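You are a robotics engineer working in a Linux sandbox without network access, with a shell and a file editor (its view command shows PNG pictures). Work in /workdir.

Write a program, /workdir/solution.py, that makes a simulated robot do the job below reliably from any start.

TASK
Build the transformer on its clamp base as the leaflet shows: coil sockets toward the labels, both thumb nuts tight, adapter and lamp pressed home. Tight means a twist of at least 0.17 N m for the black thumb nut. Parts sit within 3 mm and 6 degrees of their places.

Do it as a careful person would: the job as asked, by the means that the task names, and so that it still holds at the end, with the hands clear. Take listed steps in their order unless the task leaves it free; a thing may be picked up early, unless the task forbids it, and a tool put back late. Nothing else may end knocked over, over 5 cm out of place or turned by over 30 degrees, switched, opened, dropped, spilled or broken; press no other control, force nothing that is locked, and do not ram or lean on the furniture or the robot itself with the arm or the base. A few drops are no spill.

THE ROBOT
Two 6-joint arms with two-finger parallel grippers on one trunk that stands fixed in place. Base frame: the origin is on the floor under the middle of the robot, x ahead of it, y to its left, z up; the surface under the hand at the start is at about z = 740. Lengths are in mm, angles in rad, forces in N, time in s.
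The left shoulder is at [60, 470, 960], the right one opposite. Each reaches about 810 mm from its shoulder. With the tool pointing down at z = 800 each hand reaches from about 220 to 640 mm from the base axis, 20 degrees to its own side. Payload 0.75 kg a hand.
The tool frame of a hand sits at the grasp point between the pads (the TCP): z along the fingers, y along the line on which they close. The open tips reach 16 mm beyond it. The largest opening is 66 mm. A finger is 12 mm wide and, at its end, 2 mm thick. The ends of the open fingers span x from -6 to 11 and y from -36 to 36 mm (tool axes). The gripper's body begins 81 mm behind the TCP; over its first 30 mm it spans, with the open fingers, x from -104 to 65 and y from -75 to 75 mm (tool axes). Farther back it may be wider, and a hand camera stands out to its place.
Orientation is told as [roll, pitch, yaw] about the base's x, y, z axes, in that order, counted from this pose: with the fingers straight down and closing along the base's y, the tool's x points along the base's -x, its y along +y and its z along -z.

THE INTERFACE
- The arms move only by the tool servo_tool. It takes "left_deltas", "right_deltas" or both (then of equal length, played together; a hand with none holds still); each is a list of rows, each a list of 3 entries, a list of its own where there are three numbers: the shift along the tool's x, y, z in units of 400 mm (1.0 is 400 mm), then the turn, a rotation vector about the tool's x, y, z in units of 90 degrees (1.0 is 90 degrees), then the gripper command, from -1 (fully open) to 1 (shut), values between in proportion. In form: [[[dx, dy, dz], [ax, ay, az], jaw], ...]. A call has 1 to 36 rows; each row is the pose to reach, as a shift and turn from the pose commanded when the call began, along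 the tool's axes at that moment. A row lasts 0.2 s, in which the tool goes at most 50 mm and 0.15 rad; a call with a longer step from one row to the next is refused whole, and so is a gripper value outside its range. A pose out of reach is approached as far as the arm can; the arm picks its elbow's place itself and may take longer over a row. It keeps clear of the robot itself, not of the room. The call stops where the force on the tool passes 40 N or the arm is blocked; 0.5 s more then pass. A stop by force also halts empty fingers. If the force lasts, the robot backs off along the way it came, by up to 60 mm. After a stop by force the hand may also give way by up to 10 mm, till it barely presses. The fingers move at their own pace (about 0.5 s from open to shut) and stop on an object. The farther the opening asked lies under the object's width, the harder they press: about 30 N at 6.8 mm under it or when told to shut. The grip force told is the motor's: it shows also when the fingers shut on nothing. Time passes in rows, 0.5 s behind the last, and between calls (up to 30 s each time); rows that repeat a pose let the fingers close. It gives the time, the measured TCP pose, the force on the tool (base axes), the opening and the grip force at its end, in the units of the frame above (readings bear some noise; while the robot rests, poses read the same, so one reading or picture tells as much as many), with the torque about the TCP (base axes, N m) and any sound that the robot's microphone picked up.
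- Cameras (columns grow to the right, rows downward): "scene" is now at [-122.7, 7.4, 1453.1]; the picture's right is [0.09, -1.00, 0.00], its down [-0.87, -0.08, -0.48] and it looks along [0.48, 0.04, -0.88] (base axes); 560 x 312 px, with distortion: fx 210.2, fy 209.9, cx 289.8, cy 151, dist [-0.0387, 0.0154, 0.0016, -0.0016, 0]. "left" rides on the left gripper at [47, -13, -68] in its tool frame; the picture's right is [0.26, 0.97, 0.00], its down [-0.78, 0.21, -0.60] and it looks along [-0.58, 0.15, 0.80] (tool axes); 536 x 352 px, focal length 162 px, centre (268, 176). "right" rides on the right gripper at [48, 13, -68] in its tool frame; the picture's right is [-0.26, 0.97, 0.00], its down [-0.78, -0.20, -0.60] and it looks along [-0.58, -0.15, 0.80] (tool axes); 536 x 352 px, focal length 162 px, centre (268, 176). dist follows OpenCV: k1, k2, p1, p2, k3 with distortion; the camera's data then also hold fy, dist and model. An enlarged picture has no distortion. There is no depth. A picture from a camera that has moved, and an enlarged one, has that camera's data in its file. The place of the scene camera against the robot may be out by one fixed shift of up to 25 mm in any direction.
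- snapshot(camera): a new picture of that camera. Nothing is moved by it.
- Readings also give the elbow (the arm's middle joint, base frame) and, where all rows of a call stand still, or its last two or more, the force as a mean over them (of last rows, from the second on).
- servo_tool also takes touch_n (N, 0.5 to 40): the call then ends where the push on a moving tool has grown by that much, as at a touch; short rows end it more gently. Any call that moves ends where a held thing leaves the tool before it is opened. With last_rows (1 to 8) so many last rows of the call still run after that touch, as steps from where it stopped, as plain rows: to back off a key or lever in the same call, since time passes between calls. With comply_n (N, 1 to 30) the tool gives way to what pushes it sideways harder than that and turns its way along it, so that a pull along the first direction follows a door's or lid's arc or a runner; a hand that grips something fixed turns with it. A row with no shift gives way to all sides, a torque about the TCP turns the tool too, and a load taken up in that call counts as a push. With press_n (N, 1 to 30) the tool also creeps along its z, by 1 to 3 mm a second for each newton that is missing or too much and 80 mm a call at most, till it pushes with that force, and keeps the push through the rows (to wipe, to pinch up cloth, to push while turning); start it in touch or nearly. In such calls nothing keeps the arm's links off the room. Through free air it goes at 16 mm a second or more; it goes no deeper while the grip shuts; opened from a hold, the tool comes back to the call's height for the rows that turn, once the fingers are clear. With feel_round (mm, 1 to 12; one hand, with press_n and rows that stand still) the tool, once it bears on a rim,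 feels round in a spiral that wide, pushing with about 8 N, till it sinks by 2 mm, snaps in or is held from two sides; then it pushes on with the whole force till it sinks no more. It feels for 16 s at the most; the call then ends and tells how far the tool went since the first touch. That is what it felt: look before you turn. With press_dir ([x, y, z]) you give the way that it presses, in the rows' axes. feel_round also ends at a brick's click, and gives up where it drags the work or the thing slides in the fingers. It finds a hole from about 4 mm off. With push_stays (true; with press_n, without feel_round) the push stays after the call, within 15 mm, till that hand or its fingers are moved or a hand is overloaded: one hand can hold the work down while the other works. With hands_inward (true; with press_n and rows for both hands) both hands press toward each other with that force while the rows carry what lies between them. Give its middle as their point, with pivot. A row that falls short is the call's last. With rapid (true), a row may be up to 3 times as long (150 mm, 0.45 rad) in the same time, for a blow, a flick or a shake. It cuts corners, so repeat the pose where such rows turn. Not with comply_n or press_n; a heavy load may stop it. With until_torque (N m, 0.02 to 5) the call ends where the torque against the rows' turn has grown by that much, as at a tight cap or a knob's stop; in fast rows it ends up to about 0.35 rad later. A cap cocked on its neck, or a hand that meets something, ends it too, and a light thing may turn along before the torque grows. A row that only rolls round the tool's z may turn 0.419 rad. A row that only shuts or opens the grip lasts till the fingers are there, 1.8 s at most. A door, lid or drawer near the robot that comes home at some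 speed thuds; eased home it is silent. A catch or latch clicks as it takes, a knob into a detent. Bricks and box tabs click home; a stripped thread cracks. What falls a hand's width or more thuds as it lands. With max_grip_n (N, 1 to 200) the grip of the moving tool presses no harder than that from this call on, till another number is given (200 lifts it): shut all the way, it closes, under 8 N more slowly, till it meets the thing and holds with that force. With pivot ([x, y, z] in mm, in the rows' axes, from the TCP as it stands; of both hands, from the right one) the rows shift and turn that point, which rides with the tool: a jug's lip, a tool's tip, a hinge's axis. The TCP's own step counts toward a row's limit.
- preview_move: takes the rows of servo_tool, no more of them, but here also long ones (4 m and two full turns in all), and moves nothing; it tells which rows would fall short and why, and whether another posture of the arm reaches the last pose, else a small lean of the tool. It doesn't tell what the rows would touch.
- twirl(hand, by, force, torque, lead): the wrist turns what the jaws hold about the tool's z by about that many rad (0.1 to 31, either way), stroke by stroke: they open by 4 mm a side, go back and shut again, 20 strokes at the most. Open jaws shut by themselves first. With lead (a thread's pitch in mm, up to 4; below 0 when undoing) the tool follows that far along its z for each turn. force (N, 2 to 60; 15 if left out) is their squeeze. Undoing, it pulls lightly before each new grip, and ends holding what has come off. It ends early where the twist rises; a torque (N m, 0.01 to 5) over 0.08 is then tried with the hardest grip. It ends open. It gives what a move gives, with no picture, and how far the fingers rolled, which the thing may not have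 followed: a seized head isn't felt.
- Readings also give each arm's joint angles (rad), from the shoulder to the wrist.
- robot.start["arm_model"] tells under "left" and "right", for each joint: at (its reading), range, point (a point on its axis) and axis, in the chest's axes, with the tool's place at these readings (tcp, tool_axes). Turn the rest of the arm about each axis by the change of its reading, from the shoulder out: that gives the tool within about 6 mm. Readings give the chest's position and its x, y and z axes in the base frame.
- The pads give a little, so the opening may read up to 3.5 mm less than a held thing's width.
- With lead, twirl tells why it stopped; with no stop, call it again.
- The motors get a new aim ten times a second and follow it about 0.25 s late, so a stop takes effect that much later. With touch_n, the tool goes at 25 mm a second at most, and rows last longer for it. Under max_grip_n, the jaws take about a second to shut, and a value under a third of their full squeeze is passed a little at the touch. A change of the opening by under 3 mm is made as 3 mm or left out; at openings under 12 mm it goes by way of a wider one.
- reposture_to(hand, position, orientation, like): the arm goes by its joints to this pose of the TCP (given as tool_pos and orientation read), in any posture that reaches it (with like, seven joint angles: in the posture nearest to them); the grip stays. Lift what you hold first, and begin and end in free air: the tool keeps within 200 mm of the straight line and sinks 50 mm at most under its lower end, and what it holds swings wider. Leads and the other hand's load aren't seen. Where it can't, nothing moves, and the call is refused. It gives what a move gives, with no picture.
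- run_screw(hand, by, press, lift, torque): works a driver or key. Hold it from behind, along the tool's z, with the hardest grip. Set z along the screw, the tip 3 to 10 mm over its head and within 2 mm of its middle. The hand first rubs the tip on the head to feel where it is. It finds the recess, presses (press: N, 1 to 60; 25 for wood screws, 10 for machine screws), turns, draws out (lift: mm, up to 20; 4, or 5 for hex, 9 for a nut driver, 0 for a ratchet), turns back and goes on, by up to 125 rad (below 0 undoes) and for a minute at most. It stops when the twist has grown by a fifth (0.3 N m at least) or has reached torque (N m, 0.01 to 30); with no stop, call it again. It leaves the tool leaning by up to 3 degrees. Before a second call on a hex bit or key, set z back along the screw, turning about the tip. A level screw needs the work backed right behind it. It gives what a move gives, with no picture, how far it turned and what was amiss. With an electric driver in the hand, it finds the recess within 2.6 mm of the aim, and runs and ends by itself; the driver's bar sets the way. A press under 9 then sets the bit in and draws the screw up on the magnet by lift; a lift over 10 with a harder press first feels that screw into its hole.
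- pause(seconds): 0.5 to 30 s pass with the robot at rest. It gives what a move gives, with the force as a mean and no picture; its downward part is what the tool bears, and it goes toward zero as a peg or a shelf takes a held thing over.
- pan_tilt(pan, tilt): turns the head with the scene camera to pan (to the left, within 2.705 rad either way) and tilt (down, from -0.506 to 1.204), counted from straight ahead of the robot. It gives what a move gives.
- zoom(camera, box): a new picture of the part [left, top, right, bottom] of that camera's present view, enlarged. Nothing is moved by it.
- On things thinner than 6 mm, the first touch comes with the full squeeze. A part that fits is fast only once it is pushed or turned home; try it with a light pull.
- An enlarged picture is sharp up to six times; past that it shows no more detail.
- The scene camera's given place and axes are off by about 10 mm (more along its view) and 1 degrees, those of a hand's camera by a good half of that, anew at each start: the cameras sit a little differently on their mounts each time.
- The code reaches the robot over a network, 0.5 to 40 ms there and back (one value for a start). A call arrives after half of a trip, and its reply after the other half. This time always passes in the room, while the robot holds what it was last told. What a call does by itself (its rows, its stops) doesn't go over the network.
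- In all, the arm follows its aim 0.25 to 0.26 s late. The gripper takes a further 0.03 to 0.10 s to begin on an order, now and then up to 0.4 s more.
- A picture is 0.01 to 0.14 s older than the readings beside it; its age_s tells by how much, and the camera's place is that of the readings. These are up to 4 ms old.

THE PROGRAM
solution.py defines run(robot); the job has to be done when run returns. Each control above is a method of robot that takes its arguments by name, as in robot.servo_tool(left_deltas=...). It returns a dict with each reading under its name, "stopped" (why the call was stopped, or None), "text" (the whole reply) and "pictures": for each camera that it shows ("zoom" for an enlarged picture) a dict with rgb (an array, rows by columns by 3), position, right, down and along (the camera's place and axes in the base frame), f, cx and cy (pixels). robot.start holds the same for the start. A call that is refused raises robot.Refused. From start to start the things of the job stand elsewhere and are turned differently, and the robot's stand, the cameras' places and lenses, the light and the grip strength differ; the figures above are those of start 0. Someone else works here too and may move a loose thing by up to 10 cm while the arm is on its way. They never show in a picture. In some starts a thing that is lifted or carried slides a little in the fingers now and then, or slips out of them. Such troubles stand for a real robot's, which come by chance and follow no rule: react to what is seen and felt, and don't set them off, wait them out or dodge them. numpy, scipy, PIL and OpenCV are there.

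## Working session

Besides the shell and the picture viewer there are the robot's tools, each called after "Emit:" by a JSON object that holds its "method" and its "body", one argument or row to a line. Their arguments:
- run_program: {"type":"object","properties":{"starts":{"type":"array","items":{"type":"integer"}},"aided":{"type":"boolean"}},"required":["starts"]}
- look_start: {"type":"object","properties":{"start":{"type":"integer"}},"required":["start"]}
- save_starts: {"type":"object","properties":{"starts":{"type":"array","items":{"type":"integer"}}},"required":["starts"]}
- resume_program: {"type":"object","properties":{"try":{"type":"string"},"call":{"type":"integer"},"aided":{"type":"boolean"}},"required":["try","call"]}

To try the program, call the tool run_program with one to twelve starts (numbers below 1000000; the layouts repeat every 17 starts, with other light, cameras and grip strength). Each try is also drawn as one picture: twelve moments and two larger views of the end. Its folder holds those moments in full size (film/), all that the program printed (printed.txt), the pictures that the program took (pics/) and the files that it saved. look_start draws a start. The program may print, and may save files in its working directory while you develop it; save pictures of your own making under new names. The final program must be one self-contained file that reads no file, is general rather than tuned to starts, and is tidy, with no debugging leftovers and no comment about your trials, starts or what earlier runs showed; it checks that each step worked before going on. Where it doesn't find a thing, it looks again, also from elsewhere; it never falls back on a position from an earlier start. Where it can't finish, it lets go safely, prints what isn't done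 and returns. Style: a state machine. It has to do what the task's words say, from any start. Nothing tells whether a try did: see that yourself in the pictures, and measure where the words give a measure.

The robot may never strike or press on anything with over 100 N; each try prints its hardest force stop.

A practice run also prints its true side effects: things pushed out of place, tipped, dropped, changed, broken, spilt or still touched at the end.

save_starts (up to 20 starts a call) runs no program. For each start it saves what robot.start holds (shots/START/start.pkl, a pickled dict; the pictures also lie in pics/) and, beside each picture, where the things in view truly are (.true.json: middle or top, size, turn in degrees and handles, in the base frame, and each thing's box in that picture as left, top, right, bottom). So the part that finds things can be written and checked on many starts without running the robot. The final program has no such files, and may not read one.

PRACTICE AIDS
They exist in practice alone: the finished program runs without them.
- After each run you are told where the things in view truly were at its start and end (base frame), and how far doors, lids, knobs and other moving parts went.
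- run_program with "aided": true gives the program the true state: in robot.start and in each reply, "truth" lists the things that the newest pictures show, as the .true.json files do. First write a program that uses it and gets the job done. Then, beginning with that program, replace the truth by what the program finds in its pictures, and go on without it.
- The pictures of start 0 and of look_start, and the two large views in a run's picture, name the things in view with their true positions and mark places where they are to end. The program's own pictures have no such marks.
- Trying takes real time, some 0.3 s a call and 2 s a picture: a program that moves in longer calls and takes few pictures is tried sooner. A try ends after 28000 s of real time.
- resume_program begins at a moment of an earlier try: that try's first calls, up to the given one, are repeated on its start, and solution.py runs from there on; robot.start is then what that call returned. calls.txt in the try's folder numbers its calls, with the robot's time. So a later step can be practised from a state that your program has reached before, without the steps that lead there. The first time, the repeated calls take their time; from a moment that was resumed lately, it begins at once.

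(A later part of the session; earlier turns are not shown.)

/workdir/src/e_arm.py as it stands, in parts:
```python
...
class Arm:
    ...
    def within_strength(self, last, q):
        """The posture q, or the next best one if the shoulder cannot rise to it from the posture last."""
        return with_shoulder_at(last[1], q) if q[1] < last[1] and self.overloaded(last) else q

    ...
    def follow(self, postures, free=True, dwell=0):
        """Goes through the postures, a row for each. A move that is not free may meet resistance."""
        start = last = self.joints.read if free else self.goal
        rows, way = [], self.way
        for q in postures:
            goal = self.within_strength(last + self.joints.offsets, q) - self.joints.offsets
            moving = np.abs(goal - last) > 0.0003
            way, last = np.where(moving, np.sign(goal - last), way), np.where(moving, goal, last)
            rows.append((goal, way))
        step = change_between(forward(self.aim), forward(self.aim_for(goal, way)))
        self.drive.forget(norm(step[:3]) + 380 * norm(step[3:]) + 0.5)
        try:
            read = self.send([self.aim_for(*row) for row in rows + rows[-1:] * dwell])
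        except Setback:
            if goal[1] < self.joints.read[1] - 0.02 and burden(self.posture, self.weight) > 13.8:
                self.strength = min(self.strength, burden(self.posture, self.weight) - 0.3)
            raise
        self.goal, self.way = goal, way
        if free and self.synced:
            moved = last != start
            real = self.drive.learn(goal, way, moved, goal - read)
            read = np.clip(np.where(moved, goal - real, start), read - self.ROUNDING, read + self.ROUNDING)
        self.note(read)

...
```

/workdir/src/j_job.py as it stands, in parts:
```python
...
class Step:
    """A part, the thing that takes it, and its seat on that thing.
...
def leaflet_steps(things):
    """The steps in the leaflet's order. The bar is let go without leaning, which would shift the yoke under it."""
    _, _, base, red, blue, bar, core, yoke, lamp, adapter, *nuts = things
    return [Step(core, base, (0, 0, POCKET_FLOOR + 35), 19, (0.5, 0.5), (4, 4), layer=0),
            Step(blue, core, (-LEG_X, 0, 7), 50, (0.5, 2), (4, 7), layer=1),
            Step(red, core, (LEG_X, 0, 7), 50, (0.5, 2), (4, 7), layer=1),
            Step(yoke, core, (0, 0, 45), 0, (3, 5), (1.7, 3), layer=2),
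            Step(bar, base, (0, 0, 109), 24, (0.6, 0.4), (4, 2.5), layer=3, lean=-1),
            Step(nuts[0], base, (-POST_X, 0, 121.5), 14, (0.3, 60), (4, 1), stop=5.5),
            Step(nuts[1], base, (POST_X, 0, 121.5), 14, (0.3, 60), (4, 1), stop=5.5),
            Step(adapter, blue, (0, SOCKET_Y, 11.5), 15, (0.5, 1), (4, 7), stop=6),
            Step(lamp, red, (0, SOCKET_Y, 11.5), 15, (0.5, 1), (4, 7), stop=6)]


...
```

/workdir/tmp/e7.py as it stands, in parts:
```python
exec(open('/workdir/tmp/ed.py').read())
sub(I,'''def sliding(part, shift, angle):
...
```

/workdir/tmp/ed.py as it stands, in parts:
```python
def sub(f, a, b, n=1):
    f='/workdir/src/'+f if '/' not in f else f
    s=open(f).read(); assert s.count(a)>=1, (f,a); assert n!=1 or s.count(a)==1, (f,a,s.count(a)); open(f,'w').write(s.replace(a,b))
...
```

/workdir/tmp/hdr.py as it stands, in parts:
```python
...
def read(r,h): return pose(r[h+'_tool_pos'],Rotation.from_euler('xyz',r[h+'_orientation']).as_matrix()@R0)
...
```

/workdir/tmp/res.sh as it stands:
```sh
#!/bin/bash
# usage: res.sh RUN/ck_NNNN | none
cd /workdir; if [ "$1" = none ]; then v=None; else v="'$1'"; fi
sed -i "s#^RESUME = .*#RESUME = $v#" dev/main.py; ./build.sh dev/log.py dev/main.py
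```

```bash
cd /workdir && grep -v "  fit " runs/059_start146/trace.txt | grep -B16 "== abandon" | cut -c1-170; grep -c "== abandon" runs/05[5-9]*/trace.txt | grep -v ":0"; sed -n '/^class Grasps/,$p' src/f_plan.py | sed -n '28,200p'
```

```text
[773 822s]   off seat [-1.3 -1.4 -0.2  3.7  0.1 -1. ] F [8.6, -4.4, 21.8] T[-1. -3. -2.] y179 t5
[773 822s] == release (1539)
[776 826s]   released [-1.2 -0.3  0.3  1.6  0.8 -1.2] T[-1. -1. -1.] y179 t2
[776 826s] == check (1545)
[780 834s]   check adapter 0.7 [-1.1 -0.6  0.6  3.3  0.2 -1.4] T[-1. -1. -1.] y179 t2
[780 834s] == choose (1555)
[780 834s] lamp right at [636.2 -90.7 754.   85.3  -1.9 -28.9] grasp [ -3.1   4.8  11.2 102.6  96.2 -19. ] rest False
[780 834s] == approach (1555)
[788 846s]    locate right lamp False 1.33 [636.7 -89.5 753.6  85.5  -1.5 -26.3] 0.67
[788 846s] == grasp (1574)
[792 850s]   off [ 13.8  -2.4 -12.4  -0.2   0.3   0. ]
[794 851s]   off [ 11.9  -2.9 -11.8   0.    0.2  -0.1]
[796 853s]   off [ 0.9  0.1 -1.4 -0.1  0.4  0. ]
[797 854s]   width 37.3 34.0 32.2
[799 856s]   in hand [ 2.2 -0.2 -1.6  0.8 -1.   0.1]
[799 856s] == carry (1593)
[799 856s] == abandon (1593)
runs/056_start112/trace.txt:1
runs/057_start117/trace.txt:1
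runs/057_start129/trace.txt:1
runs/057_start134/trace.txt:1
runs/059_start146/trace.txt:1

grasps_of = functools.lru_cache(Grasps)


def hold_costs(space, arms, kind, places, play, lift, wanted=None):
    """Costs, for each place, of each pair of an arm and a grasp."""
    grasps = grasps_of(kind)
    usable = [grasps.usable(T[2, :3]) for T in places]
    at = np.concatenate([np.full(len(index), k) for k, (index, _) in enumerate(usable)])
    index, own = (np.concatenate(column) for column in zip(*usable))
    costs = np.full((len(places), len(arms), len(grasps.tool)), np.inf, np.float32)
    for (a, arm), width in itertools.product(enumerate(arms), set(grasps.width)):
        some = (grasps.width[index] == width) & (True if wanted is None else wanted[a, index])
        T = np.asarray(places)[at[some]] @ grasps.tool[index[some]]
        costs[at[some], a, index[some]] = own[some] + posture_costs(space, arm, T, kind.weight, width + play, lift)
    return costs


def nearest_twin(kind, R, to):
    """The turn R or one that looks the same, whichever tips the part least from the turn to."""
    return max((R @ twin for twin in kind.twins), key=lambda other: other[2] @ to[2] + 0.01 * np.trace(other.T @ to))


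def tipping(kind, R, rests):
    """The least turn, along the part's own axes, that tips it from the turn R into one of the rests."""
    up = max((rest[2] @ twin for rest in rests for twin in kind.twins), key=lambda up: up @ R[2])
    return unit(np.cross(up, R[2])) * np.arccos(np.clip(up @ R[2], -1, 1))


def resting_places(space, kind, turns):
    """Poses in which the part can be set down on free patches of the board."""
    free = (np.abs(space.heights - BOARD_TOP) < 0.3).astype(np.uint8)
    room = cv2.distanceTransform(free, cv2.DIST_L2, 3)[::5, ::5]
    cells = np.stack(np.indices(room.shape), -1) * 5 + space.CORNER
    farthest = np.max([np.linalg.norm(cells - shoulder[:2], axis=2) for shoulder in SHOULDERS.values()], 0)
    merit = np.where(room > 12, np.minimum(room, 45) - farthest / 6, -np.inf)
    places = []
    for _ in range(14):
        if not np.isfinite(merit.max()):
            break
        spot = cells[np.unravel_index(merit.argmax(), merit.shape)]
        merit[np.linalg.norm(cells - spot, axis=2) < 22 + len(places) / len(turns) / 3] = -np.inf
        for R, yaw in itertools.product(turns, np.arange(18) * 20 * DEG):
            R = rot_z(yaw) @ R
            T = pose(np.r_[spot - (R @ kind.shape.middle)[:2], BOARD_TOP - (kind.skin @ R[2]).min()], R)
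            skin = apply(T, kind.skin)
            footprint = skin * (1, 1, 0) + (BOARD_TOP + 7) * UP
            if space.under(skin).min() > BOARD_TOP - 1 and not space.cramped(footprint, 6).any():
                places.append(T)
    return places


@dataclasses.dataclass
class Transfer:
    """One pick and place: who takes the part how, and whether to its seat or to a resting place.

    The fingers close on the part's point along its axis. It is width wide if they meet it squarely,
    and span wide as they come; they come with the opening."""

    arm: Arm
    grasp: np.ndarray
    point: np.ndarray
    axis: np.ndarray
    width: float
    span: float
    opening: float
    to_seat: bool = False
    rest: np.ndarray = None


def cheapest(costs):
    return np.unravel_index(costs.argmin(), costs.shape)


@functools.lru_cache
def surface(kind):
    ends = zip(kind.shape.corners.min(0), kind.shape.corners.max(0))
    grid = np.stack(np.meshgrid(*(np.linspace(a, b, int((b - a) / 2) + 1) for a, b in ends)), -1).reshape(-1, 3)
    return grid[np.abs(kind.shape.gap(grid) + 0.7) < 1.2]


def pinched(kind, tool, width):
    """From where to where along the tool's y a part lies between the fingers, if both get a hold on it."""
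    x, y, z = (apply(inv(tool), surface(kind)) - FINGERTIP).T
    between = (z < 0) & (np.abs(x) < 5 - 0.36 * z) & (np.abs(y) < 0.7 * width + 4)
    y, z = y[between], z[between]
    if len(y) and np.ptp(y) > width - 2 and max(z[y < y.min() + 2].min(), z[y > y.max() - 2].min()) < -4:
        return y.min(), y.max()
    return np.nan, np.nan


def plan_removal(space, arms, part, count=50000):
    """A transfer that only takes the part elsewhere, if need be by a skew or shallow grasp."""
    kind, up, random = part.kind, part.place[2, :3], np.random.default_rng(0)
    grips = [*kind.grips, *kind.poor_grips]
    picks = random.choice([i for i, grip in enumerate(grips) if abs(grip[1] @ up) < 0.85], count)
    point, axis, width, cost = (np.array(column, float)[picks] for column in zip(*grips))
    axis, depth = axis * random.choice(SIDES, (count, 1)), random.uniform(-2, 7, count)
    y = unit(axis + random.normal(size=(count, 3)) * random.choice((0, 0.2, 0.3, 0.4), (count, 1)))
    x = unit(np.cross(y, random.normal(-up, 0.8, (count, 3))))
    z, skew = np.cross(x, y), np.arccos(np.minimum((y * axis).sum(1), 1))
    tools = np.tile(np.eye(4), (count, 1, 1))
    tools[:, :3] = np.stack([x, y, z, point - FINGERTIP[0] * x + (depth - FINGERTIP[2])[:, None] * z], -1)
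    cost += (1 + cost) * ((skew / (20 * DEG)) ** 2 + (7 - depth) / 7) + insecurity(kind, tools, point, up)
    proper, options = np.flatnonzero((skew < 36 * DEG) & (z @ up < -0.3)), []
    for arm, nominal in itertools.product(arms, set(width)):
        index = proper[width[proper] == nominal]
        index = index[np.isfinite(strain(arm.posture_for(part.place @ tools[index])))][:3000]
        rough = posture_costs(space, arm, part.place @ tools[index], kind.weight, nominal + RELEASE_PLAY, 40)
        rough += cost[index]
        index = index[np.argsort(rough)[:min(np.isfinite(rough).sum(), 300)]]
        low, high = np.reshape([pinched(kind, tools[i], nominal) for i in index], (-1, 2)).T
        centred, span = tools[index], np.maximum(high - low, nominal)
        centred[:, :3, 3] += y[index] * (low + high)[:, None] / 2
        openings = 2 * np.ceil((span + RELEASE_PLAY) / 2)
        for opening in set(openings[openings <= FULL_OPENING]):
            some = np.flatnonzero(openings == opening)
            totals = cost[index[some]] + (3 * (span[some] / nominal - 1)) ** 2
            totals += posture_costs(space, arm, part.place @ centred[some], kind.weight, opening, 40)
            options += [(total, Transfer(arm, centred[k], point[i], axis[i], nominal, span[k], opening))
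                        for total, k, i in zip(totals, some, index[some]) if np.isfinite(total)]
    options.sort(key=lambda option: option[0])
    return next((option for _, option in options if hand_fits(kind, option.grasp, option.opening, up)), None)


def plan_transfer(space, arms, step):
    """The first transfer of the cheapest chain that brings the step's part to its seat."""
    kind, now, regrasp = step.part.kind, step.part.place, 2.5
    grasps = grasps_of(kind)
    taking = hold_costs(space, arms, kind, [now], GRASP_PLAY, 40)[0]
    if np.isinf(taking.min()):
        return None
    goals = [step.goal @ pose(rotation=twin) for twin in kind.twins]
    ending = hold_costs(space, arms, kind, goals, RELEASE_PLAY, step.depth + 14)
    to_go = (ending + np.array([step.awkwardness(goal @ grasps.tool) for goal in goals])[:, None]).min(0)
    a, g = cheapest(taking + to_go)
    best = taking[a, g] + to_go[a, g]
    direct = grasps.transfer(arms[a], g) if np.isfinite(best) else None
    if best <= taking.min() + to_go.min() + regrasp:
        return direct

    turns = [nearest_twin(kind, R, now[:3, :3]) for R in kind.rests]
    nearest = max(range(len(turns)), key=lambda k: turns[k][2] @ now[2, :3])
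    for chosen, wanted in (([turns[k] for k in {0, nearest}], np.isfinite(taking) | np.isfinite(to_go)), (turns, None)):
        places = resting_places(space, kind, chosen)
        if not places:
            continue
        holding = hold_costs(space, arms, kind, places, GRASP_PLAY, 40, wanted)
        onward = to_go
        for _ in range(1 if wanted is not None else 3):
            from_place = (holding + onward).min((1, 2)) + regrasp
            setting_down = holding + from_place[:, None, None]
            onward = np.minimum(to_go, setting_down.min(0))
        total = taking + setting_down
        p, a, g = cheapest(total)
        if total[p, a, g] < best:
            return grasps.transfer(arms[a], g, places[p])
        if direct:
            break
    return direct


def upright_pose(arm, centre):
    """The hand with its fingertips just past a point, as upright as the reach allows, and not rolled."""
    out = unit((centre - arm.root.place[:3, 3]) * (1, 1, 0))
    leans, y = np.arange(0, 30, 0.25) * DEG, np.cross(UP, out)
    axes = np.outer(np.sin(leans), out) - np.outer(np.cos(leans), UP)
    poses = np.array([pose(centre - 15.4 * z, np.c_[np.cross(y, z), y, z]) for z in axes])
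    return poses[np.argmin((leans / (15 * DEG)) ** 2 + 4 * ramp(arm.posture_for(poses)[:, 2], 0.85, 0.3) ** 2)]
```

```bash
cd /workdir && for r in 056_start112 057_start117 057_start129 057_start134; do echo $r; grep -v "  fit " runs/$r/trace.txt | grep -B14 -A8 "== abandon" | grep "at \[\|width\|in hand\|locate\|SETB\|abandon" | cut -c1-170; done; grep -v "  fit " runs/059_start146/trace.txt | grep -B30 -A3 "^\[773 822s\] == release" | grep "off seat\|push" | cut -c1-130
```

```text
056_start112
[849 955s] lamp right at [637.8 -89.3 754.1  85.2  -1.5 -28.7] grasp [ -3.1   4.7  11.2 102.8  96.6 -18.5] rest False
[857 967s]    locate right lamp False 1.36 [637.5 -88.5 753.6  85.6  -0.7 -26.1] 0.68
[866 976s]   width 32.8 34.0 33.3
[868 978s]   in hand [  6.1   0.4   6.4  13.6  -3.4 -10.3]
[868 978s] == abandon (1995)
[883 996s]    locate scene lamp False 1.31 [384.2  23.  757.5  29.6 110.4 110.4] 0.67
[883 996s] lamp left at [383.9  22.8 757.5  31.7 108.8 108.9] grasp [  0.   10.4  -0.5  80.2 -80.2  61.5] rest [396.1 196.3 757.5  86.  -31.3 -31.3]
[890 1005s]    locate left lamp False 1.23 [385.1  23.6 757.4  30.9 109.4 109.3] 0.67
057_start117
[15 9s]    locate scene thumb nut False 1.59 [ 324.3 -268.   747.5    0.     0.    20. ] 0.78
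[15 9s]    locate scene thumb nut False 1.54 [297.8 151.5 747.5   0.    0.   20. ] 0.77
[40 60s] core left at [621.7 306.1 750.   70.6  67.2  67.2] grasp [ 35.   11.7   0.8  60.5  60.5 -74.5] rest False
[49 72s]    locate left core False 1.53 [620.2 308.3 749.9  70.4  67.1  67.1] 0.63
[58 82s]   width 19.8 20.0 30.0
[60 84s]   in hand [1.5 0.3 1.  0.2 0.7 0.3]
[60 84s] == abandon (225)
[74 101s]    locate scene core False 1.35 [322.2  32.5 759.   89.  -15.7 -15.7] 0.73
[74 101s] core left at [321.2  30.7 759.7  87.8 -19.8 -19.2] grasp [-35.    7.9   6.7  85.5  85.5 -57.1] rest False
057_start129
[739 821s] lamp right at [637.2 -89.3 754.2  85.2  -1.3 -29.1] grasp [ -3.1   4.7  11.2 103.   96.9 -18.1] rest False
[747 833s]    locate right lamp False 1.36 [637.4 -88.3 753.7  85.3  -0.5 -26.1] 0.67
[757 842s]   width 37.5 34.0 26.4
[759 844s]   in hand [ 1.7 -0.4 -1.2 -1.2 -0.4 -1.2]
[759 844s] == abandon (2028)
[774 862s]    locate scene lamp False 1.25 [398.3  30.3 757.5  29.6 110.4 110.4] 0.65
[774 862s] lamp left at [398.3  30.5 757.5  33.5 107.6 107.4] grasp [  0.   10.2  -1.9  74.8 -74.8  65.6] rest [401.7 125.3 757.5  73.7 -61.9 -61.9]
[781 870s]    locate left lamp False 1.3 [398.4  30.8 757.5  33.  108.  107.7] 0.69
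057_start134
[40 60s] core left at [623.  305.7 750.1  70.6  67.1  67.1] grasp [ 35.   14.6  -1.1  56.7  56.7 -76.4] rest False
[49 70s]    locate left core False 1.52 [621.2 308.4 750.   70.5  67.2  67.1] 0.61
[49 70s] core left at [621.1 308.5 750.2  70.5  67.2  67.1] grasp [ 35.   11.7   0.8  60.5  60.5 -74.5] rest False
[61 85s]   width 19.6 20.0 33.0
[63 87s]   in hand [ 0.3  0.2 -0.5  0.1  0.1  0. ]
[63 87s] == abandon (216)
[77 105s]    locate scene core False 1.4 [322.5  36.1 759.   89.  -15.7 -15.7] 0.73
[77 105s] core left at [321.6  34.  759.6  87.8 -20.4 -19.9] grasp [-35.    7.9   6.7  85.5  85.5 -57.1] rest False
[738 803s]   off seat [-1.   1.6 30.5  0.3 -0.1  0.3] F [0.7, -3.9, 4.7] T[-2.  3. 30.] y180 t1
[741 804s]   off seat [ 0.7 -0.6 24.5  0.1 -0.3  0.2] F [1.2, -1.2, 5.3] T[-0. -0. 24.] y180 t1
[744 806s]   off seat [ 0.7  0.  20.4  0.3 -0.1 -0.3] F [1.1, -2.3, 4.4] T[-0.  1. 20.] y180 t1
[747 808s]   off seat [ 0.4 -0.8 15.4 -0.1 -0.1  0.2] F [-6.1, 5.3, 3.0] T[-0. -0. 15.] y180 t1
[750 810s]   off seat [ 0.2  0.  11.1  0.2 -0.2 -0.1] F [1.8, -2.5, 3.7] T[-0.  1. 11.] y180 t1
[753 811s]   off seat [ 0.4  0.1  9.3  0.6 -0.5 -0.3] F [-0.1, -0.5, 7.4] T[-0.  1.  9.] y180 t1
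[755 814s]   push 10 [7.3, -6.7, 11.0] None T[-1. -0.  5.] y180 t1
[757 814s]   off seat [-0.4 -0.3  5.   0.4 -0.2 -0.3] F [7.3, -6.7, 11.0] T[-1. -0.  5.] y180 t1
[759 816s]   push 16 [7.6, -6.0, 14.1] None T[-1. -1.  3.] y180 t1
[761 816s]   off seat [-0.8 -0.6  3.8  1.1 -0.2 -0.6] F [7.6, -6.0, 14.1] T[-1. -1.  3.] y180 t1
[763 818s]   push 22 [5.3, -6.3, 17.9] None T[-1. -2.  2.] y180 t3
[765 818s]   off seat [-0.9 -1.2  2.9  2.5 -0.2 -0.7] F [5.3, -6.3, 17.9] T[-1. -2. -1.] y179 t3
[767 820s]   push 28 [11.1, -9.5, 19.2] None T[-2. -2. -1.] y179 t4
[769 820s]   off seat [-1.3 -1.2 -0.4  2.9 -0.  -1. ] F [11.1, -9.5, 19.2] T[-2. -2. -1.] y179 t4
[771 822s]   push 34 [8.6, -4.4, 21.8] None T[-1. -3. -2.] y179 t4
[773 822s]   off seat [-1.3 -1.4 -0.2  3.7  0.1 -1. ] F [8.6, -4.4, 21.8] T[-1. -3. -2.] y179 t5
```

```bash
cd /workdir && cat > tmp/e8.py <<'EOF'
exec(open('/workdir/tmp/ed.py').read())
sub(E,'''            goal = self.within_strength(last + self.joints.offsets, q) - self.joints.offsets
''','''            reached = last + self.joints.offsets if free else self.posture
            goal = self.within_strength(reached, q) - self.joints.offsets
''')
sub(J,'''    """The steps in the leaflet's order. The bar is let go without leaning, which would shift the yoke under it."""
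''','''    """The steps in the leaflet's order.

    The yoke is set a little toward the sockets, since pressing the modules works it the other way.
    The bar is let go without leaning, which would shift the yoke under it."""
''')
sub(J,"Step(yoke, core, (0, 0, 45)","Step(yoke, core, (0, -0.5, 45)")
EOF
python tmp/e8.py; grep -n "SOCKET_Y" src/b_parts.py | head -2; ls runs/059_start138 | grep ck | head -4; tmp/res.sh none
```

```text
9:POST_X, LEG_X, PIN_X, SOCKET_Y = 82.0, 35.0, 9.5, -36.5
93:    marks = [(circle(side * PIN_X, SOCKET_Y, 0.5, radius, 16), UP, inside, outside) for side in SIDES
ck_0002_search.pkl
ck_0040_choose.pkl
ck_0062_align.pkl
ck_0147_align.pkl
2857 solution.py
```

Emit:
{"method": "run_program", "body": {
  "starts": [147,148,149,150,151,152,154,155,163,169,171,172],
  "aided": true
}}

```text
start 147: the program ran to its end; ended at 943 s after 856 calls; force stops 0; side effects: none; picture: runs/060_start147/film.png
truly, at the start (base frame, mm): horseshoe core middle [566.0, 278.0, 784.0], turned 85.0 degrees; iron yoke middle [303.0, 257.0, 759.0], turned 114.0 degrees; clamp bar middle [522.0, 265.0, 764.0], turned -90.0 degrees; blue coil middle [433.0, -180.0, 771.0], turned -90.0 degrees; red coil middle [592.0, -210.0, 767.0], turned -9.0 degrees; black thumb nut middle [301.0, -154.0, 756.0], turned 17.0 degrees; black thumb nut middle [345.0, -170.0, 756.0], turned 90.0 degrees; coax adapter middle [503.0, -276.0, 748.0], turned -116.0 degrees; white lamp module middle [568.0, 136.0, 757.0], turned -77.0 degrees; clamp base middle [445.0, 70.0, 813.0], turned -90.0 degrees; transformer kit board middle [435.0, 70.0, 754.0], turned -90.0 degrees
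truly, at the end (base frame, mm): horseshoe core middle [446.0, 69.0, 798.0], turned 90.0 degrees; iron yoke middle [446.0, 68.0, 843.0], turned -90.0 degrees; clamp bar middle [446.0, 69.0, 858.0], turned 90.0 degrees; blue coil middle [433.0, 105.0, 805.0], turned -90.0 degrees; red coil middle [434.0, 34.0, 805.0], turned -90.0 degrees; black thumb nut middle [446.0, -13.0, 871.0], turned 85.0 degrees; black thumb nut middle [446.0, 151.0, 871.0], turned -164.0 degrees; coax adapter middle [409.0, 105.0, 815.0], turned 90.0 degrees; white lamp module middle [410.0, 34.0, 817.0], turned 90.0 degrees; orange resistor module middle [528.0, 598.0, 767.0], turned -90.0 degrees; brown resistor module middle [529.0, 643.0, 767.0], turned -90.0 degrees; link module middle [579.0, 598.0, 767.0], turned -90.0 degrees; transistor module middle [529.0, 688.0, 767.0], turned -90.0 degrees; link module middle [580.0, 643.0, 767.0], turned -90.0 degrees
blue coil: the right arm was stopped: stopped in row 16 (right hand): the held thing left the tool; the commanded pose is now the measured one
The transformer is built.

start 148: the program ran to its end; ended at 938 s after 845 calls; force stops 0; side effects: none; picture: runs/060_start148/film.png
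truly, at the start (base frame, mm): horseshoe core middle [471.0, 265.0, 784.0], turned -94.0 degrees; iron yoke middle [375.0, 265.0, 759.0], turned -90.0 degrees; clamp bar middle [522.0, 265.0, 764.0], turned -90.0 degrees; blue coil middle [433.0, -180.0, 771.0], turned -90.0 degrees; red coil middle [474.0, -95.0, 771.0], turned -91.0 degrees; black thumb nut middle [632.0, -120.0, 747.0], turned -166.0 degrees; black thumb nut middle [345.0, -170.0, 756.0], turned 90.0 degrees; coax adapter middle [382.0, -263.0, 748.0], turned -110.0 degrees; white lamp module middle [592.0, -173.0, 748.0], turned 177.0 degrees; clamp base middle [445.0, 70.0, 813.0], turned -90.0 degrees; transformer kit board middle [435.0, 70.0, 754.0], turned -90.0 degrees
truly, at the end (base frame, mm): horseshoe core middle [445.0, 69.0, 798.0], turned 90.0 degrees; iron yoke middle [446.0, 68.0, 843.0], turned -90.0 degrees; clamp bar middle [445.0, 69.0, 858.0], turned -91.0 degrees; blue coil middle [432.0, 105.0, 805.0], turned -90.0 degrees; red coil middle [432.0, 33.0, 805.0], turned -90.0 degrees; black thumb nut middle [445.0, 151.0, 871.0], turned 154.0 degrees; black thumb nut middle [445.0, -13.0, 871.0], turned -95.0 degrees; coax adapter middle [408.0, 105.0, 815.0], turned 90.0 degrees; white lamp module middle [408.0, 33.0, 817.0], turned 90.0 degrees; orange resistor module middle [528.0, 598.0, 767.0], turned -90.0 degrees; brown resistor module middle [529.0, 643.0, 767.0], turned -90.0 degrees; link module middle [579.0, 598.0, 767.0], turned -90.0 degrees; transistor module middle [529.0, 688.0, 767.0], turned -90.0 degrees
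core: it does not go down
The transformer is built.

start 149: the program ran to its end; ended at 921 s after 796 calls; force stops 0; side effects: none; picture: runs/060_start149/film.png
truly, at the start (base frame, mm): horseshoe core middle [450.0, 265.0, 784.0], turned -90.0 degrees; iron yoke middle [314.0, 242.0, 759.0], turned 110.0 degrees; clamp bar middle [522.0, 265.0, 764.0], turned -90.0 degrees; blue coil middle [417.0, -158.0, 771.0], turned 5.0 degrees; red coil middle [542.0, -271.0, 767.0], turned 150.0 degrees; black thumb nut middle [626.0, -99.0, 747.0], turned -115.0 degrees; black thumb nut middle [345.0, -170.0, 756.0], turned 90.0 degrees; coax adapter middle [389.0, -257.0, 750.0], turned -173.0 degrees; white lamp module middle [489.0, -115.0, 757.0], turned 109.0 degrees; clamp base middle [445.0, 70.0, 813.0], turned -90.0 degrees; transformer kit board middle [435.0, 70.0, 754.0], turned -90.0 degrees; transformer leaflet middle [737.0, 191.0, 873.0], turned -102.0 degrees
truly, at the end (base frame, mm): horseshoe core middle [445.0, 70.0, 798.0], turned 90.0 degrees; iron yoke middle [445.0, 70.0, 843.0], turned -90.0 degrees; clamp bar middle [445.0, 71.0, 858.0], turned 90.0 degrees; blue coil middle [432.0, 104.0, 805.0], turned -90.0 degrees; red coil middle [432.0, 34.0, 805.0], turned -90.0 degrees; black thumb nut middle [444.0, 152.0, 871.0], turned -88.0 degrees; black thumb nut middle [444.0, -12.0, 871.0], turned -176.0 degrees; coax adapter middle [408.0, 105.0, 815.0], turned 90.0 degrees; white lamp module middle [408.0, 34.0, 817.0], turned 90.0 degrees; orange resistor module middle [528.0, 598.0, 767.0], turned -90.0 degrees; brown resistor module middle [528.0, 643.0, 767.0], turned -90.0 degrees; link module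 middle [579.0, 598.0, 767.0], turned -90.0 degrees; transistor module middle [528.0, 688.0, 767.0], turned -90.0 degrees; link module middle [579.0, 643.0, 767.0], turned -90.0 degrees
The transformer is built.

start 150: the program ran to its end; ended at 478 s after 207 calls; force stops 0; side effects: none; picture: runs/060_start150/film.png
truly, at the start (base frame, mm): horseshoe core middle [305.0, 121.0, 784.0], turned -93.0 degrees; iron yoke middle [598.0, 86.0, 750.0], turned -94.0 degrees; clamp bar middle [522.0, 165.0, 764.0], turned -90.0 degrees; blue coil middle [432.0, -280.0, 771.0], turned -90.0 degrees; red coil middle [589.0, -309.0, 768.0], turned 56.0 degrees; black thumb nut middle [304.0, -27.0, 756.0], turned -132.0 degrees; black thumb nut middle [345.0, -270.0, 756.0], turned 90.0 degrees; coax adapter middle [475.0, -353.0, 754.0], turned 137.0 degrees; white lamp module middle [289.0, -279.0, 754.0], turned 126.0 degrees; clamp base middle [445.0, -30.0, 813.0], turned -90.0 degrees; transformer kit board middle [435.0, -30.0, 754.0], turned -90.0 degrees
truly, at the end (base frame, mm): horseshoe core middle [305.0, 121.0, 784.0], turned -93.0 degrees; iron yoke middle [598.0, 86.0, 750.0], turned -94.0 degrees; clamp bar middle [522.0, 165.0, 764.0], turned -90.0 degrees; blue coil middle [432.0, -280.0, 771.0], turned -90.0 degrees; red coil middle [589.0, -309.0, 768.0], turned 56.0 degrees; black thumb nut middle [304.0, -27.0, 756.0], turned -132.0 degrees; black thumb nut middle [345.0, -270.0, 756.0], turned 90.0 degrees; coax adapter middle [475.0, -353.0, 754.0], turned 137.0 degrees; white lamp module middle [289.0, -279.0, 754.0], turned 126.0 degrees; orange resistor module middle [528.0, 498.0, 767.0], turned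 -90.0 degrees; brown resistor module middle [529.0, 543.0, 767.0], turned -90.0 degrees; transistor module middle [529.0, 588.0, 767.0], turned -90.0 degrees; link module middle [579.0, 498.0, 767.0], turned -90.0 degrees; link module middle [580.0, 543.0, 767.0], turned -90.0 degrees; orange resistor module middle [580.0, 588.0, 767.0], turned -90.0 degrees
Not done: core, blue coil, red coil, yoke, bar, thumb nut, thumb nut, adapter, lamp

start 151: the program ran to its end; ended at 933 s after 832 calls; force stops 0; side effects: none; picture: runs/060_start151/film.png
truly, at the start (base frame, mm): horseshoe core middle [620.0, 308.0, 750.0], turned 87.0 degrees; iron yoke middle [397.0, 285.0, 759.0], turned -73.0 degrees; clamp bar middle [522.0, 265.0, 764.0], turned -90.0 degrees; blue coil middle [411.0, -174.0, 771.0], turned -98.0 degrees; red coil middle [362.0, -92.0, 771.0], turned -82.0 degrees; black thumb nut middle [302.0, 156.0, 756.0], turned 57.0 degrees; black thumb nut middle [332.0, -260.0, 747.0], turned 123.0 degrees; coax adapter middle [431.0, -250.0, 754.0], turned -14.0 degrees; white lamp module middle [600.0, -170.0, 748.0], turned -3.0 degrees; clamp base middle [445.0, 70.0, 813.0], turned -90.0 degrees; transformer kit board middle [435.0, 70.0, 754.0], turned -90.0 degrees
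truly, at the end (base frame, mm): horseshoe core middle [445.0, 70.0, 798.0], turned 90.0 degrees; iron yoke middle [445.0, 69.0, 843.0], turned 90.0 degrees; clamp bar middle [444.0, 69.0, 858.0], turned 90.0 degrees; blue coil middle [432.0, 105.0, 805.0], turned -91.0 degrees; red coil middle [432.0, 34.0, 805.0], turned -90.0 degrees; black thumb nut middle [445.0, 152.0, 871.0], turned 65.0 degrees; black thumb nut middle [444.0, -12.0, 871.0], turned -89.0 degrees; coax adapter middle [408.0, 106.0, 815.0], turned 89.0 degrees; white lamp module middle [408.0, 34.0, 817.0], turned 90.0 degrees; orange resistor module middle [528.0, 598.0, 767.0], turned -90.0 degrees; brown resistor module middle [529.0, 643.0, 767.0], turned -90.0 degrees; link module middle [579.0, 598.0, 767.0], turned -90.0 degrees; transistor module middle [529.0, 688.0, 767.0], turned -90.0 degrees
The transformer is built.

start 152: the program ran to its end; ended at 965 s after 873 calls; force stops 0; side effects: none; picture: runs/060_start152/film.png
truly, at the start (base frame, mm): horseshoe core middle [524.0, 212.0, 784.0], turned 106.0 degrees; iron yoke middle [397.0, 241.0, 759.0], turned -172.0 degrees; clamp bar middle [572.0, 215.0, 764.0], turned -90.0 degrees; blue coil middle [448.0, -210.0, 771.0], turned -33.0 degrees; red coil middle [636.0, -240.0, 769.0], turned 127.0 degrees; black thumb nut middle [313.0, -326.0, 747.0], turned -161.0 degrees; black thumb nut middle [382.0, -238.0, 756.0], turned -93.0 degrees; coax adapter middle [552.0, -302.0, 754.0], turned 40.0 degrees; white lamp module middle [616.0, -316.0, 748.0], turned 75.0 degrees; clamp base middle [495.0, 20.0, 813.0], turned -90.0 degrees; transformer kit board middle [485.0, 20.0, 754.0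], turned -90.0 degrees; transformer leaflet middle [747.0, 175.0, 873.0], turned -93.0 degrees
truly, at the end (base frame, mm): horseshoe core middle [495.0, 21.0, 798.0], turned 90.0 degrees; iron yoke middle [495.0, 21.0, 843.0], turned -90.0 degrees; clamp bar middle [494.0, 21.0, 858.0], turned -90.0 degrees; blue coil middle [482.0, 56.0, 805.0], turned -90.0 degrees; red coil middle [482.0, -15.0, 805.0], turned -90.0 degrees; black thumb nut middle [495.0, -61.0, 871.0], turned 62.0 degrees; black thumb nut middle [494.0, 103.0, 871.0], turned 160.0 degrees; coax adapter middle [458.0, 55.0, 815.0], turned 90.0 degrees; white lamp module middle [458.0, -15.0, 817.0], turned 90.0 degrees; orange resistor module middle [578.0, 548.0, 767.0], turned -90.0 degrees; brown resistor module middle [579.0, 593.0, 767.0], turned -90.0 degrees; transistor module middle [579.0, 638.0, 767.0], turned -90.0 degrees
bar: the left arm was stopped: stopped in row 6 (left hand): the held thing left the tool; the commanded pose is now the measured one
adapter: it jams in the sockets
The transformer is built.

start 154: the program ran to its end; ended at 920 s after 875 calls; force stops 0; side effects: none; picture: runs/060_start154/film.png
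truly, at the start (base frame, mm): horseshoe core middle [308.0, -2.0, 775.0], turned 85.0 degrees; iron yoke middle [640.0, 185.0, 750.0], turned -91.0 degrees; clamp bar middle [572.0, 215.0, 764.0], turned -90.0 degrees; blue coil middle [482.0, -230.0, 771.0], turned -90.0 degrees; red coil middle [355.0, -307.0, 769.0], turned -31.0 degrees; black thumb nut middle [488.0, -173.0, 756.0], turned -48.0 degrees; black thumb nut middle [395.0, -220.0, 756.0], turned 90.0 degrees; coax adapter middle [446.0, -328.0, 748.0], turned 158.0 degrees; white lamp module middle [644.0, -246.0, 748.0], turned -44.0 degrees; clamp base middle [495.0, 20.0, 813.0], turned -90.0 degrees; transformer kit board middle [485.0, 20.0, 754.0], turned -90.0 degrees
truly, at the end (base frame, mm): horseshoe core middle [496.0, 21.0, 798.0], turned 90.0 degrees; iron yoke middle [496.0, 21.0, 843.0], turned 90.0 degrees; clamp bar middle [495.0, 21.0, 858.0], turned -90.0 degrees; blue coil middle [483.0, 56.0, 805.0], turned -90.0 degrees; red coil middle [484.0, -14.0, 805.0], turned -90.0 degrees; black thumb nut middle [495.0, 102.0, 871.0], turned -150.0 degrees; black thumb nut middle [495.0, -62.0, 871.0], turned -146.0 degrees; coax adapter middle [459.0, 56.0, 815.0], turned 90.0 degrees; white lamp module middle [460.0, -14.0, 817.0], turned 90.0 degrees; orange resistor module middle [578.0, 548.0, 767.0], turned -90.0 degrees; brown resistor module middle [579.0, 593.0, 767.0], turned -90.0 degrees; transistor module middle [579.0, 638.0, 767.0], turned -90.0 degrees
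thumb nut: it is not where it was
lamp: it does not go down
The transformer is built.

start 155: the program ran to its end; ended at 881 s after 811 calls; force stops 0; side effects: none; picture: runs/060_start155/film.png
truly, at the start (base frame, mm): horseshoe core middle [500.0, 215.0, 784.0], turned -90.0 degrees; iron yoke middle [323.0, 224.0, 750.0], turned -76.0 degrees; clamp bar middle [572.0, 215.0, 764.0], turned -90.0 degrees; blue coil middle [469.0, -227.0, 771.0], turned 136.0 degrees; red coil middle [635.0, -190.0, 768.0], turned 180.0 degrees; black thumb nut middle [353.0, -153.0, 756.0], turned 128.0 degrees; black thumb nut middle [384.0, -262.0, 756.0], turned -161.0 degrees; coax adapter middle [575.0, -241.0, 779.0], turned -90.0 degrees; white lamp module middle [647.0, -281.0, 748.0], turned -111.0 degrees; clamp base middle [495.0, 20.0, 813.0], turned -90.0 degrees; transformer kit board middle [485.0, 20.0, 754.0], turned -90.0 degrees
truly, at the end (base frame, mm): horseshoe core middle [495.0, 20.0, 798.0], turned -90.0 degrees; iron yoke middle [497.0, 20.0, 843.0], turned 90.0 degrees; clamp bar middle [495.0, 19.0, 858.0], turned -90.0 degrees; blue coil middle [482.0, 55.0, 805.0], turned -89.0 degrees; red coil middle [483.0, -15.0, 805.0], turned -90.0 degrees; black thumb nut middle [495.0, 102.0, 871.0], turned 65.0 degrees; black thumb nut middle [495.0, -62.0, 871.0], turned 51.0 degrees; coax adapter middle [458.0, 54.0, 815.0], turned -89.0 degrees; white lamp module middle [459.0, -15.0, 817.0], turned 90.0 degrees; orange resistor module middle [578.0, 548.0, 767.0], turned -90.0 degrees; brown resistor module middle [579.0, 593.0, 767.0], turned -90.0 degrees; transistor module middle [579.0, 638.0, 767.0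], turned -90.0 degrees
lamp: it does not go down
The transformer is built.

start 163: the program ran to its end; ended at 971 s after 918 calls; force stops 0; side effects: none; picture: runs/060_start163/film.png
truly, at the start (base frame, mm): horseshoe core middle [634.0, 253.0, 775.0], turned 89.0 degrees; iron yoke middle [490.0, 316.0, 759.0], turned 33.0 degrees; clamp bar middle [572.0, 315.0, 764.0], turned -90.0 degrees; blue coil middle [476.0, -127.0, 771.0], turned 2.0 degrees; red coil middle [482.0, -45.0, 771.0], turned -90.0 degrees; black thumb nut middle [365.0, -62.0, 756.0], turned 45.0 degrees; black thumb nut middle [407.0, -110.0, 756.0], turned -18.0 degrees; coax adapter middle [490.0, -188.0, 757.0], turned 165.0 degrees; white lamp module middle [633.0, -94.0, 754.0], turned -20.0 degrees; clamp base middle [495.0, 120.0, 813.0], turned -90.0 degrees; transformer kit board middle [485.0, 120.0, 754.0], turned -90.0 degrees
truly, at the end (base frame, mm): horseshoe core middle [494.0, 120.0, 798.0], turned 89.0 degrees; iron yoke middle [493.0, 120.0, 843.0], turned 89.0 degrees; clamp bar middle [494.0, 120.0, 858.0], turned -91.0 degrees; blue coil middle [481.0, 156.0, 805.0], turned -91.0 degrees; red coil middle [480.0, 86.0, 805.0], turned -91.0 degrees; black thumb nut middle [495.0, 202.0, 871.0], turned -70.0 degrees; black thumb nut middle [492.0, 38.0, 871.0], turned -97.0 degrees; coax adapter middle [457.0, 157.0, 815.0], turned 89.0 degrees; white lamp module middle [456.0, 86.0, 817.0], turned 89.0 degrees
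thumb nut: it comes down on the rim
The transformer is built.

start 169: the program ran to its end; ended at 880 s after 798 calls; force stops 0; side effects: none; picture: runs/060_start169/film.png
truly, at the start (base frame, mm): horseshoe core middle [524.0, 212.0, 784.0], turned 106.0 degrees; iron yoke middle [397.0, 241.0, 759.0], turned -172.0 degrees; clamp bar middle [572.0, 215.0, 764.0], turned -90.0 degrees; blue coil middle [448.0, -210.0, 771.0], turned -33.0 degrees; red coil middle [636.0, -240.0, 769.0], turned 127.0 degrees; black thumb nut middle [313.0, -326.0, 747.0], turned -161.0 degrees; black thumb nut middle [382.0, -238.0, 756.0], turned -93.0 degrees; coax adapter middle [552.0, -302.0, 754.0], turned 40.0 degrees; white lamp module middle [616.0, -316.0, 748.0], turned 75.0 degrees; clamp base middle [495.0, 20.0, 813.0], turned -90.0 degrees; transformer kit board middle [485.0, 20.0, 754.0], turned -90.0 degrees; transformer leaflet middle [747.0, 175.0, 873.0], turned -93.0 degrees
truly, at the end (base frame, mm): horseshoe core middle [494.0, 20.0, 798.0], turned 90.0 degrees; iron yoke middle [492.0, 19.0, 843.0], turned -90.0 degrees; clamp bar middle [494.0, 19.0, 858.0], turned -90.0 degrees; blue coil middle [481.0, 55.0, 805.0], turned -90.0 degrees; red coil middle [481.0, -16.0, 805.0], turned -90.0 degrees; black thumb nut middle [494.0, -62.0, 871.0], turned 42.0 degrees; black thumb nut middle [494.0, 102.0, 871.0], turned 136.0 degrees; coax adapter middle [457.0, 54.0, 815.0], turned 90.0 degrees; white lamp module middle [457.0, -16.0, 817.0], turned 90.0 degrees; orange resistor module middle [578.0, 548.0, 767.0], turned -90.0 degrees; brown resistor module middle [579.0, 593.0, 767.0], turned -90.0 degrees;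 transistor module middle [579.0, 638.0, 767.0], turned -90.0 degrees
The transformer is built.

start 171: the program ran to its end; ended at 815 s after 785 calls; force stops 0; side effects: none; picture: runs/060_start171/film.png
truly, at the start (base frame, mm): horseshoe core middle [308.0, -2.0, 775.0], turned 85.0 degrees; iron yoke middle [640.0, 185.0, 750.0], turned -91.0 degrees; clamp bar middle [572.0, 215.0, 764.0], turned -90.0 degrees; blue coil middle [482.0, -230.0, 771.0], turned -90.0 degrees; red coil middle [355.0, -307.0, 769.0], turned -31.0 degrees; black thumb nut middle [488.0, -173.0, 756.0], turned -48.0 degrees; black thumb nut middle [395.0, -220.0, 756.0], turned 90.0 degrees; coax adapter middle [446.0, -328.0, 748.0], turned 158.0 degrees; white lamp module middle [644.0, -246.0, 748.0], turned -44.0 degrees; clamp base middle [495.0, 20.0, 813.0], turned -90.0 degrees; transformer kit board middle [485.0, 20.0, 754.0], turned -90.0 degrees
truly, at the end (base frame, mm): horseshoe core middle [495.0, 20.0, 798.0], turned 90.0 degrees; iron yoke middle [495.0, 19.0, 843.0], turned -89.0 degrees; clamp bar middle [495.0, 20.0, 858.0], turned -90.0 degrees; blue coil middle [482.0, 55.0, 805.0], turned -90.0 degrees; red coil middle [483.0, -15.0, 805.0], turned -90.0 degrees; black thumb nut middle [494.0, 102.0, 871.0], turned -105.0 degrees; black thumb nut middle [494.0, -62.0, 871.0], turned -166.0 degrees; coax adapter middle [458.0, 55.0, 815.0], turned 90.0 degrees; white lamp module middle [459.0, -16.0, 817.0], turned 90.0 degrees; orange resistor module middle [578.0, 548.0, 767.0], turned -90.0 degrees; brown resistor module middle [579.0, 593.0, 767.0], turned -90.0 degrees; transistor module middle [579.0, 638.0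, 767.0], turned -90.0 degrees
adapter: it does not go down
The transformer is built.

start 172: the program ran to its end; ended at 882 s after 828 calls; force stops 0; side effects: none; picture: runs/060_start172/film.png
truly, at the start (base frame, mm): horseshoe core middle [500.0, 215.0, 784.0], turned -90.0 degrees; iron yoke middle [323.0, 224.0, 750.0], turned -76.0 degrees; clamp bar middle [572.0, 215.0, 764.0], turned -90.0 degrees; blue coil middle [469.0, -227.0, 771.0], turned 136.0 degrees; red coil middle [635.0, -190.0, 768.0], turned 180.0 degrees; black thumb nut middle [353.0, -153.0, 756.0], turned 128.0 degrees; black thumb nut middle [384.0, -262.0, 756.0], turned -161.0 degrees; coax adapter middle [575.0, -241.0, 779.0], turned -90.0 degrees; white lamp module middle [647.0, -281.0, 748.0], turned -111.0 degrees; clamp base middle [495.0, 20.0, 813.0], turned -90.0 degrees; transformer kit board middle [485.0, 20.0, 754.0], turned -90.0 degrees
truly, at the end (base frame, mm): horseshoe core middle [495.0, 20.0, 798.0], turned -90.0 degrees; iron yoke middle [496.0, 20.0, 843.0], turned 90.0 degrees; clamp bar middle [494.0, 20.0, 858.0], turned -90.0 degrees; blue coil middle [482.0, 54.0, 805.0], turned -90.0 degrees; red coil middle [483.0, -16.0, 805.0], turned -90.0 degrees; black thumb nut middle [495.0, 102.0, 871.0], turned -166.0 degrees; black thumb nut middle [495.0, -62.0, 871.0], turned 72.0 degrees; coax adapter middle [458.0, 54.0, 815.0], turned -90.0 degrees; white lamp module middle [459.0, -16.0, 817.0], turned 90.0 degrees; orange resistor module middle [578.0, 548.0, 767.0], turned -90.0 degrees; brown resistor module middle [579.0, 593.0, 767.0], turned -90.0 degrees; transistor module middle [579.0, 638.0, 767.0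], turned -90.0 degrees
The transformer is built.
```

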